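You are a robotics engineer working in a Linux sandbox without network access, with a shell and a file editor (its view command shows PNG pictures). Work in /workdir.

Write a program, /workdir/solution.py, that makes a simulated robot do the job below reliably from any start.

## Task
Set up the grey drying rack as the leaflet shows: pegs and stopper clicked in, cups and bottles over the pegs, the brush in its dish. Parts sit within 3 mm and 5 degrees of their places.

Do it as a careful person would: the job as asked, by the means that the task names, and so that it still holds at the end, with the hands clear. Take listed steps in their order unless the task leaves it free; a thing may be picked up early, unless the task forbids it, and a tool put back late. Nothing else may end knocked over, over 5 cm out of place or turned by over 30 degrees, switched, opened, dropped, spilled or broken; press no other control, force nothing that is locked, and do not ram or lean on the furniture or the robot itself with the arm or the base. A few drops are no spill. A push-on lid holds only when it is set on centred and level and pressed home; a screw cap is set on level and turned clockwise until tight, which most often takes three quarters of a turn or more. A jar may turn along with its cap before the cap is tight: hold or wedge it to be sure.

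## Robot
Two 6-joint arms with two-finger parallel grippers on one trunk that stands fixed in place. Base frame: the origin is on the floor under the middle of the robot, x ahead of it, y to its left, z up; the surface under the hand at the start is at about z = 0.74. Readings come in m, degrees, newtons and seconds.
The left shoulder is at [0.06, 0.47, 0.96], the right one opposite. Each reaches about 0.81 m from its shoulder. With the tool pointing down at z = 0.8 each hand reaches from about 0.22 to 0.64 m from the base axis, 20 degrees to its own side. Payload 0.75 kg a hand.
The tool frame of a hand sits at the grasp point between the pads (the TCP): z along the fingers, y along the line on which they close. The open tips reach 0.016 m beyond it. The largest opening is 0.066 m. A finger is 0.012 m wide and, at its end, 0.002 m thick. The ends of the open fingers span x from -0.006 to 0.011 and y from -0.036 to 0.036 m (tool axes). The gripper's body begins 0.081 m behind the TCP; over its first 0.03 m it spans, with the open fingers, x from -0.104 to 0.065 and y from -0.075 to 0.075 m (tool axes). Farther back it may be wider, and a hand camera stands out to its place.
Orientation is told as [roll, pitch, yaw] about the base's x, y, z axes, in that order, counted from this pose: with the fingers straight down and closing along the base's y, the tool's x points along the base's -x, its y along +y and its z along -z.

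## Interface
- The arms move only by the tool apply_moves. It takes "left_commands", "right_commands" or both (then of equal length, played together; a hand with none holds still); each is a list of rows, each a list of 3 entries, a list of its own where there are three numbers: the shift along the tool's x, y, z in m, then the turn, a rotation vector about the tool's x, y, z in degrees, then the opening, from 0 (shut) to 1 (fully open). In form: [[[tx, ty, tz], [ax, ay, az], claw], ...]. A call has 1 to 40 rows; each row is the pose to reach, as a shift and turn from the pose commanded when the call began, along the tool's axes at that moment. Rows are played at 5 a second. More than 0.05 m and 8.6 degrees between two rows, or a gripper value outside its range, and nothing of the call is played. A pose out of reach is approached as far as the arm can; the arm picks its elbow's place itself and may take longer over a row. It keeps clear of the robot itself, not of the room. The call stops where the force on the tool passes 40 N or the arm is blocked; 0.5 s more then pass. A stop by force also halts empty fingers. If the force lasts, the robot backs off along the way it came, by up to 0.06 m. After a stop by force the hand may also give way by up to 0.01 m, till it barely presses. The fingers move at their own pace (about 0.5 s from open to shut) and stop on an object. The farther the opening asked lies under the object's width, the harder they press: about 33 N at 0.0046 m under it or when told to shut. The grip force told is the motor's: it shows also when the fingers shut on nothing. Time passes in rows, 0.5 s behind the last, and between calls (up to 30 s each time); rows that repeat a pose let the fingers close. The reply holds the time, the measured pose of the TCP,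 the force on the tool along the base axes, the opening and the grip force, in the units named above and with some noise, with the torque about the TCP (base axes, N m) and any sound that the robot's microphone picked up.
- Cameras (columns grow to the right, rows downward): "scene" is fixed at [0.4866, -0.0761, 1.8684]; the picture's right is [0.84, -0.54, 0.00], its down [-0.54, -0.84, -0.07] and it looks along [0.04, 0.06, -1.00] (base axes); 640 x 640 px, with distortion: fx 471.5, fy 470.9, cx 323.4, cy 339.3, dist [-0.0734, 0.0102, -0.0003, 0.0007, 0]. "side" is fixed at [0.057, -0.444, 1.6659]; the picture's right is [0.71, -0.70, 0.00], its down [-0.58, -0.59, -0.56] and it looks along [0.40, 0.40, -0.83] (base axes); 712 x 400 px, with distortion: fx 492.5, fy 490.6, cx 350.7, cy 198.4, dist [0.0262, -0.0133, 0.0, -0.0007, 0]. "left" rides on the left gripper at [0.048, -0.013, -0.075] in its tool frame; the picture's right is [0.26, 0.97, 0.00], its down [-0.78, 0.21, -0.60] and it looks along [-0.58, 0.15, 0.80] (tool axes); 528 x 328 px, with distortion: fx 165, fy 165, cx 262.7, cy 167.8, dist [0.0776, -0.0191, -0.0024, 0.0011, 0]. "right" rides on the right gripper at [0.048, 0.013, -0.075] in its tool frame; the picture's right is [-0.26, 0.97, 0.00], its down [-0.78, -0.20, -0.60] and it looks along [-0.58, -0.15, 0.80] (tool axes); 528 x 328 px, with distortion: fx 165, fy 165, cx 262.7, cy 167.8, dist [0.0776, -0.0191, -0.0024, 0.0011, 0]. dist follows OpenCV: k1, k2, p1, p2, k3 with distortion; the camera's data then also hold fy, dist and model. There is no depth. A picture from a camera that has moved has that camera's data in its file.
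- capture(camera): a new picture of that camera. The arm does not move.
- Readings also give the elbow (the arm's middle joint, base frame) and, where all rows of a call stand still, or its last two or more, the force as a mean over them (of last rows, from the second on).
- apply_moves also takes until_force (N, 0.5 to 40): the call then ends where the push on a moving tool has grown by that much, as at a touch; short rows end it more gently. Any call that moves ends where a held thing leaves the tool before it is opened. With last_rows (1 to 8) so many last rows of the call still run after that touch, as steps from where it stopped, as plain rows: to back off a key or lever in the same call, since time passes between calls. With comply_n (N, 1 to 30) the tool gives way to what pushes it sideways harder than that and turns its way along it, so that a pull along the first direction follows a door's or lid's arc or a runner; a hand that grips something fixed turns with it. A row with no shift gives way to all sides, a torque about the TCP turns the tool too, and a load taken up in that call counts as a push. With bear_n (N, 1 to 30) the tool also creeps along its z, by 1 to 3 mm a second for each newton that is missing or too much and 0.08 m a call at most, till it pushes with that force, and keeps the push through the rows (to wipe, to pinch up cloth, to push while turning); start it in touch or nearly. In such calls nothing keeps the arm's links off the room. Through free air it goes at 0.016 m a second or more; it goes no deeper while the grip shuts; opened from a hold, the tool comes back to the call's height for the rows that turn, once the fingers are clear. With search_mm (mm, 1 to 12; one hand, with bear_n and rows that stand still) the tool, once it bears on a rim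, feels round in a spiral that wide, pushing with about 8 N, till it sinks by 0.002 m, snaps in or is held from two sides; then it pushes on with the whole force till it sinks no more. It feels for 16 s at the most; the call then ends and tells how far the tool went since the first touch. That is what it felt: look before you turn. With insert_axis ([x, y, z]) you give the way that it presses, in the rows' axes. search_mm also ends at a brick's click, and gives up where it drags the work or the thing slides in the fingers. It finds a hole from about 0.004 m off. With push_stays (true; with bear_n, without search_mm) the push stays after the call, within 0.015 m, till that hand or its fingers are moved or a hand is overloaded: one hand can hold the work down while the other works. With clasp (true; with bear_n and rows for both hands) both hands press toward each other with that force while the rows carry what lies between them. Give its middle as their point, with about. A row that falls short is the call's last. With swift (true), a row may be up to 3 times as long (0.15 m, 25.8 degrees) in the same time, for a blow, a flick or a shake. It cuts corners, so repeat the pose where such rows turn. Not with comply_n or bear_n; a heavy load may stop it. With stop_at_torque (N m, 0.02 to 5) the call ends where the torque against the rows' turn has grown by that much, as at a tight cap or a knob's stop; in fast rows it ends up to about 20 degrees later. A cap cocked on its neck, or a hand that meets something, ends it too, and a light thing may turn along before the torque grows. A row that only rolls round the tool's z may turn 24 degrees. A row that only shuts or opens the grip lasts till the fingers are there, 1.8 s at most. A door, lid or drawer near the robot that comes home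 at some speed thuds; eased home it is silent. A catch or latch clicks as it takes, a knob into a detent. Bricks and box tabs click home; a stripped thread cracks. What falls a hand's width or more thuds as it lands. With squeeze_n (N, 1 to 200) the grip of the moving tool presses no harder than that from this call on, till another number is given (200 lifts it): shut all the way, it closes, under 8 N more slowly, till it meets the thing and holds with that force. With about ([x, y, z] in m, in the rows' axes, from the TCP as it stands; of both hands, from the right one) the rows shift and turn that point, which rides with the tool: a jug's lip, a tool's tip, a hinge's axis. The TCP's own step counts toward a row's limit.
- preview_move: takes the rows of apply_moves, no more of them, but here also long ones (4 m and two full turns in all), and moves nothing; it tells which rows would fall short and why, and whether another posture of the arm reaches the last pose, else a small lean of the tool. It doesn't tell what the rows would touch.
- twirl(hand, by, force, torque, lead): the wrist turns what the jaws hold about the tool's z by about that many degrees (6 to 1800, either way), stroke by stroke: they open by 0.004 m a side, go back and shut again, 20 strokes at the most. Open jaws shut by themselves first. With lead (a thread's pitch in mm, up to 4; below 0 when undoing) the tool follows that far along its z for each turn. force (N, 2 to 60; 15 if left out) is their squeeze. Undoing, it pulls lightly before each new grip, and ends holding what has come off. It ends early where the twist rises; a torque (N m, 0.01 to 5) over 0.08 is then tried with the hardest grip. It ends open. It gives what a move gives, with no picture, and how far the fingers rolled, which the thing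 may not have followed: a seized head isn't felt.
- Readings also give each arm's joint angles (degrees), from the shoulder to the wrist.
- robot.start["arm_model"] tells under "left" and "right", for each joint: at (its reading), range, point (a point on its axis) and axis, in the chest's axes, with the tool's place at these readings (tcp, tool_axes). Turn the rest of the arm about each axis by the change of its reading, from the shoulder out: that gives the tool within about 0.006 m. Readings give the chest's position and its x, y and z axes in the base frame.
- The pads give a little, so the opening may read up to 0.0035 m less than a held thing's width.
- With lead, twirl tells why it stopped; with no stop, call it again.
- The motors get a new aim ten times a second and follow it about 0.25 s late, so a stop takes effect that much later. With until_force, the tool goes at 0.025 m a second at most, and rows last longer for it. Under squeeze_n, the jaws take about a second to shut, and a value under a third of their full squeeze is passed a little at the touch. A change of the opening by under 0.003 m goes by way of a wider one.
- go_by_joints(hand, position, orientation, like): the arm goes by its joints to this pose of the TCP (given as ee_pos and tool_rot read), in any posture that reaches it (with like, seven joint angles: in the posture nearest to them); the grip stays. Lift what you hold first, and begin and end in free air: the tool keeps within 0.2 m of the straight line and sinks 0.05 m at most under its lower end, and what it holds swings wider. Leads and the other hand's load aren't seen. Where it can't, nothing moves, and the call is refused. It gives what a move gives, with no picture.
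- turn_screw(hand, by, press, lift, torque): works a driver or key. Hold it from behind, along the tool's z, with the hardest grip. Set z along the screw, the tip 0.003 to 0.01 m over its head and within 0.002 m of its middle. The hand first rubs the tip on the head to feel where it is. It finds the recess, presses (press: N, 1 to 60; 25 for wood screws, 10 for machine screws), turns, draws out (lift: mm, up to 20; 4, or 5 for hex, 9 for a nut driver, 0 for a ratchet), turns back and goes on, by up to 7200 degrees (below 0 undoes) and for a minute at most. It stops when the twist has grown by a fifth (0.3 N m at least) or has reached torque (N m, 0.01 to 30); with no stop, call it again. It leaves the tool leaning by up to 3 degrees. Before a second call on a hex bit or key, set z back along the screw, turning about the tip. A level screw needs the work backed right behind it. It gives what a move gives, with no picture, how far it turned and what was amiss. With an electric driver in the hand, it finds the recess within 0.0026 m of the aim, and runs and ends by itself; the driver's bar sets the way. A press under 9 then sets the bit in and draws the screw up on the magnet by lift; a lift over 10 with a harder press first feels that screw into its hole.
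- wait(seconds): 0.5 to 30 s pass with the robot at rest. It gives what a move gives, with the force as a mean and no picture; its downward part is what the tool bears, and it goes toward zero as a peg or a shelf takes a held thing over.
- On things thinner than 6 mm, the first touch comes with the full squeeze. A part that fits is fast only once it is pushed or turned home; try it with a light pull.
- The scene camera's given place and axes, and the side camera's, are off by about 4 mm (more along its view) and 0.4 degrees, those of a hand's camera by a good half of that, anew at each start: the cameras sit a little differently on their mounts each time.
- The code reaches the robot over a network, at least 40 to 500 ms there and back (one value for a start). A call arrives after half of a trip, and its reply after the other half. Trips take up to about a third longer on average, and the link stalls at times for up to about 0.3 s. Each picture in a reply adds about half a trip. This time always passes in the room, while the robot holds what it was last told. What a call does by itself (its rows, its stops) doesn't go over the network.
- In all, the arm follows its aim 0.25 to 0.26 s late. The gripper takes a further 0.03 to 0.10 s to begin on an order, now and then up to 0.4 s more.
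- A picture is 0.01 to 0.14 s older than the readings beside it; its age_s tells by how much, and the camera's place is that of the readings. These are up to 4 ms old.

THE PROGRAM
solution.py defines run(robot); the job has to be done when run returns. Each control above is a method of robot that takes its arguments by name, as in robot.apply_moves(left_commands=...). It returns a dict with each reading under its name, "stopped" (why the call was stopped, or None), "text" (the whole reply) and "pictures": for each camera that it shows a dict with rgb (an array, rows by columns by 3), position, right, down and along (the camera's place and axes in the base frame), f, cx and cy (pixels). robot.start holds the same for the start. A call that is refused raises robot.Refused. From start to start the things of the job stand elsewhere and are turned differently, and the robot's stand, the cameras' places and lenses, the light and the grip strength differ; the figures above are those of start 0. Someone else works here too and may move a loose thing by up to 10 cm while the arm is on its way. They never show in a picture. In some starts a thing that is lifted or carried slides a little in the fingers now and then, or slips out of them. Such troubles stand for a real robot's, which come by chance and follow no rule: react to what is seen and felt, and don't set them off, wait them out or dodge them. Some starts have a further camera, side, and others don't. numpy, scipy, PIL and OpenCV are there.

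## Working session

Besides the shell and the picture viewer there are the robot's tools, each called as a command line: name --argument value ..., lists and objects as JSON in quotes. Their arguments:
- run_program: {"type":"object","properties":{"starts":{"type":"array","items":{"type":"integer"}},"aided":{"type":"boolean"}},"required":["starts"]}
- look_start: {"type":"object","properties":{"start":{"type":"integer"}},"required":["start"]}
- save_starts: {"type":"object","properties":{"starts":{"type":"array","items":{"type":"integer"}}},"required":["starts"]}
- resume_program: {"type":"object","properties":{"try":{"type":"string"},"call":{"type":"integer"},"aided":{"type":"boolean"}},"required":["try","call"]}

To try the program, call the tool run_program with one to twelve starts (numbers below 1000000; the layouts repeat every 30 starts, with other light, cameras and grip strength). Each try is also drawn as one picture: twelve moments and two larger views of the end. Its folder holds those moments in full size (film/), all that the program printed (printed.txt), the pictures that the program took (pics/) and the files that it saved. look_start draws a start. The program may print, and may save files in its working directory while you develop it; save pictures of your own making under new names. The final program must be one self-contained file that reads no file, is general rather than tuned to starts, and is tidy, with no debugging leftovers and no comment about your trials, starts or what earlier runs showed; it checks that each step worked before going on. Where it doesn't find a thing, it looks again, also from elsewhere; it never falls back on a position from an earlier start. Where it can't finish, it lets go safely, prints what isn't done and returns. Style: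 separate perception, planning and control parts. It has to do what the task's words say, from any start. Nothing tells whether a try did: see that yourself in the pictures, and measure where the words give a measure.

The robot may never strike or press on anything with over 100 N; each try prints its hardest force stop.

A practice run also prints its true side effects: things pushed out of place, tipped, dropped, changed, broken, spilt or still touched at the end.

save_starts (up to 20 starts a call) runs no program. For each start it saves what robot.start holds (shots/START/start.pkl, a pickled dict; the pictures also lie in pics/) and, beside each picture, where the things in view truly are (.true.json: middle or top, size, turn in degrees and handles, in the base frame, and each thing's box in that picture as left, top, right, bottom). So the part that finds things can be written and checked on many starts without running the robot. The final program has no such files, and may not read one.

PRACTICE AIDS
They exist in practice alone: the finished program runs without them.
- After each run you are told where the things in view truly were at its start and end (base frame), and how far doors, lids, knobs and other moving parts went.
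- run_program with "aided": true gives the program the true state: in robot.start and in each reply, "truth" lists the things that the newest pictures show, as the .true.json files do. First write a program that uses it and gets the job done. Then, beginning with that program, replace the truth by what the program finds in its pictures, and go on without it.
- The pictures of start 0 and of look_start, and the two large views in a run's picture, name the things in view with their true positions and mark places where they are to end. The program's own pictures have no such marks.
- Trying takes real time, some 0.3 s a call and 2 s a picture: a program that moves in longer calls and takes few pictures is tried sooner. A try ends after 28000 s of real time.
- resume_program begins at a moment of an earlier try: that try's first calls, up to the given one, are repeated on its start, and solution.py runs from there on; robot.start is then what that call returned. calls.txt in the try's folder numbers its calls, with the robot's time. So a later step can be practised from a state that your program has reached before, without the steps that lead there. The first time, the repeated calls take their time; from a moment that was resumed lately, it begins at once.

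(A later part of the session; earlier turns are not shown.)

View /workdir/tmp/m.png

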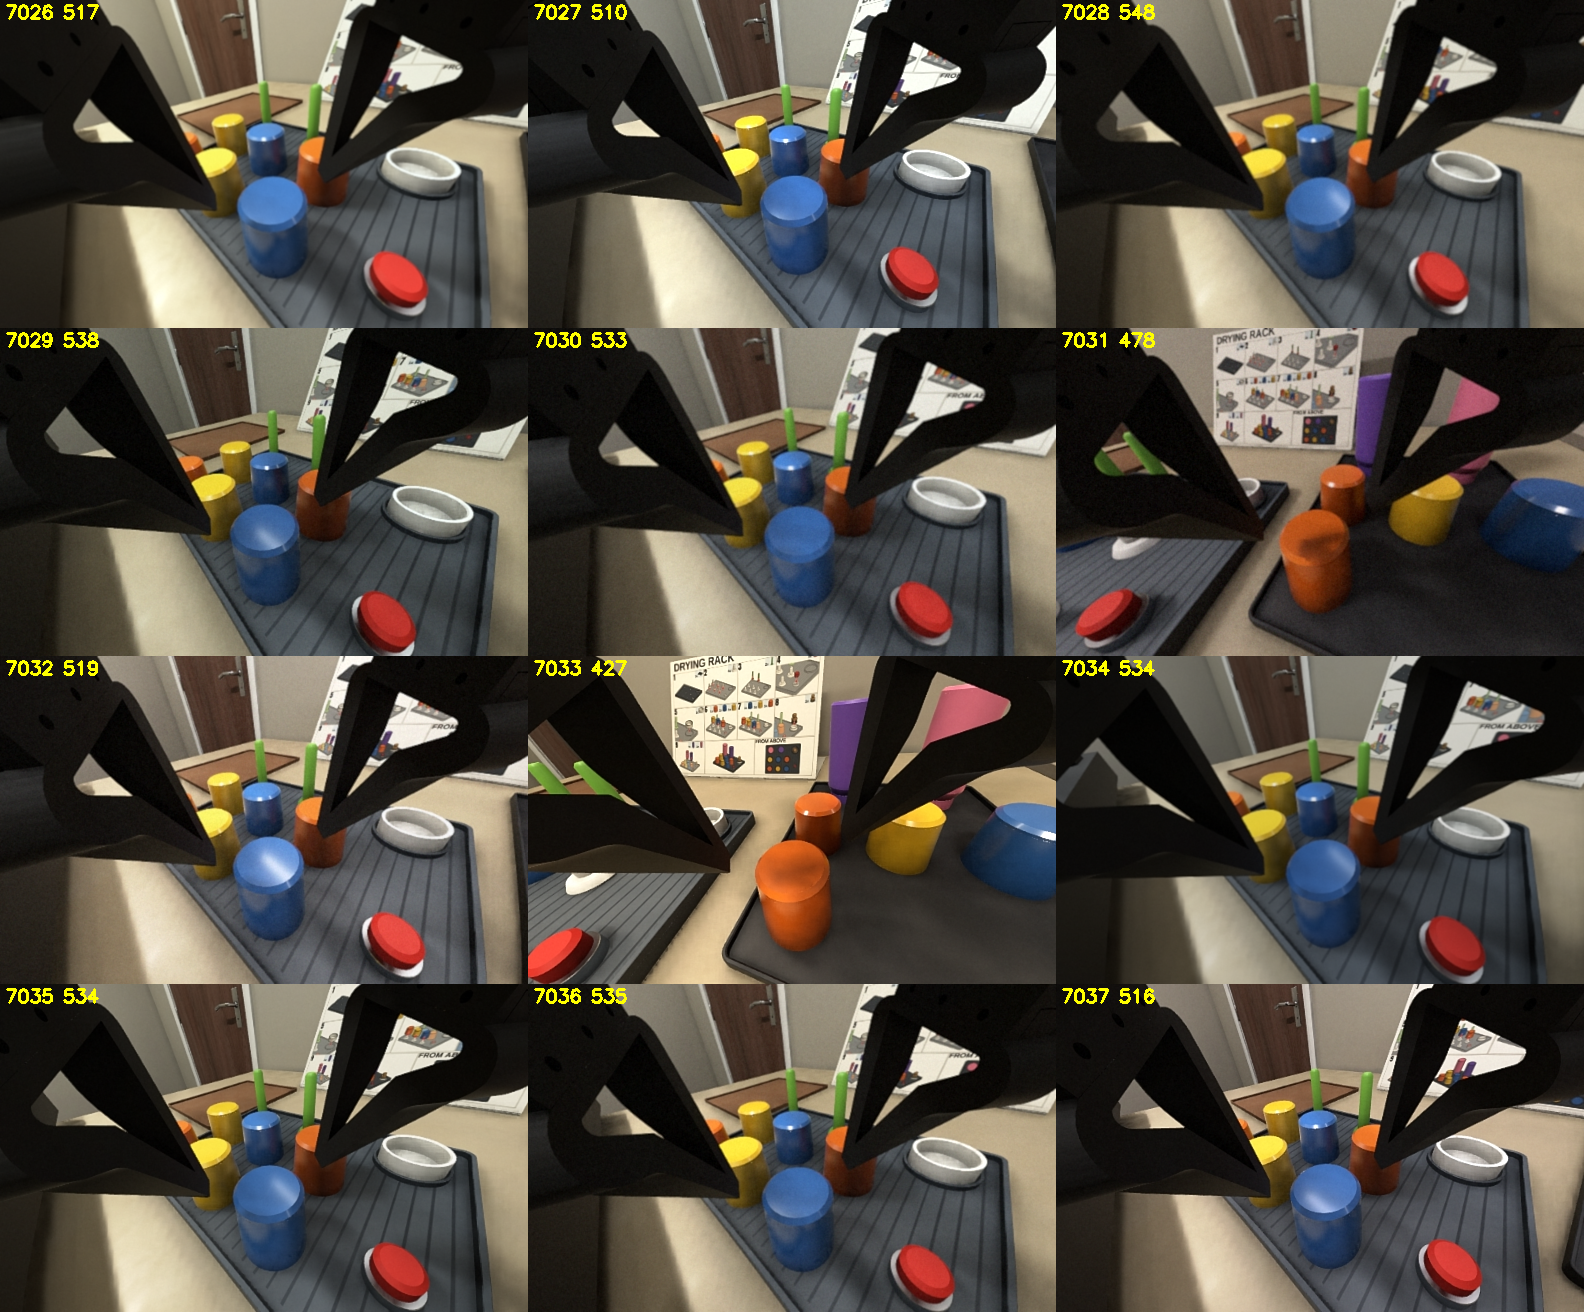

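```bash
cd /workdir && ls runs/036_start7031/film | tail -4 && python - <<'E'
import glob,cv2,numpy as np
ims=[]
for d in sorted(glob.glob('/workdir/runs/03[56]_start*')):
    fs=[f for f in sorted(glob.glob(d+'/film/*')) if 'scene' in f] or sorted(glob.glob(d+'/film/*'))
    im=cv2.resize(cv2.imread(fs[-1]),(260,260),interpolation=cv2.INTER_AREA); cv2.putText(im,d.split('start')[1],(5,18),0,0.6,(0,255,255),2); ims.append(im)
cv2.imwrite('/workdir/tmp/m.png',np.vstack([np.hstack(ims[i:i+6]) for i in range(0,24,6)]))
E
head -14 solution.py; python dev/names.py
```

```text
08_738s.png
09_908s.png
10_1011s.png
11_1128s.png
"""Sets up the drying rack as its leaflet shows.

The rack is drawn close so that both arms can work on it, and is fitted out part by part in the
leaflet's order. The scene camera tells where things are; the hand cameras, calibrated on the rack,
guide each grasp and each insertion, and check the result.
"""

import cv2
import numpy as np
from scipy.optimize import least_squares
from scipy.spatial.transform import Rotation


# ----------------------------------------------------------------------------
long lines []
```

View /workdir/tmp/m.png

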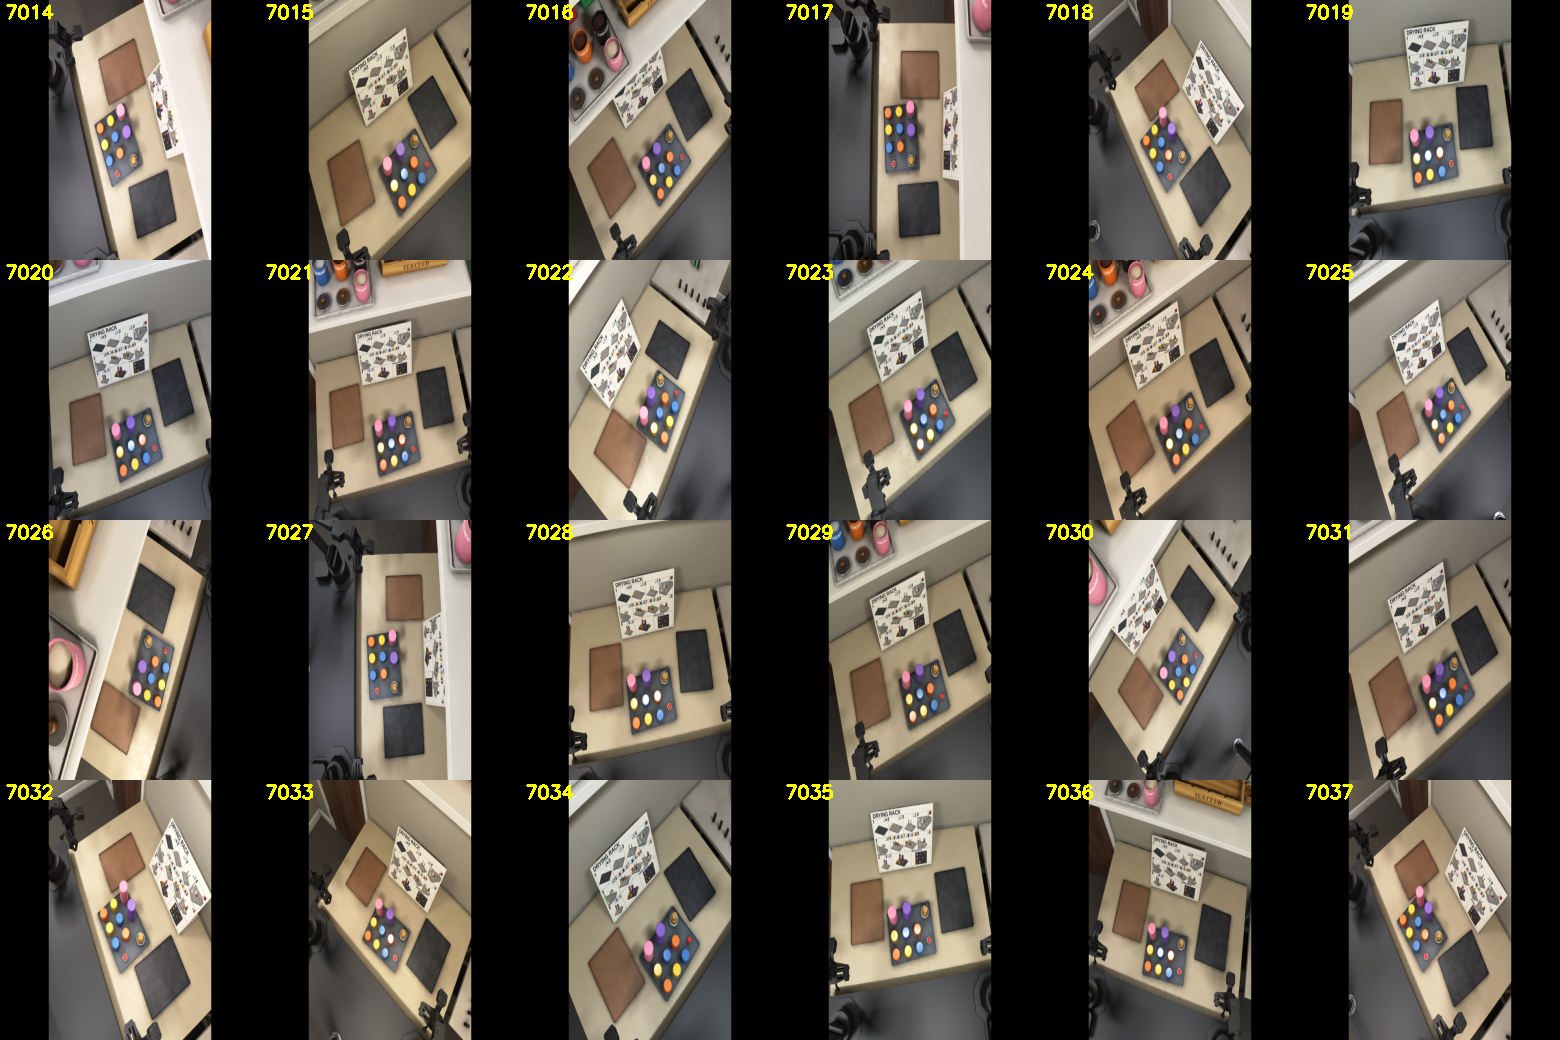

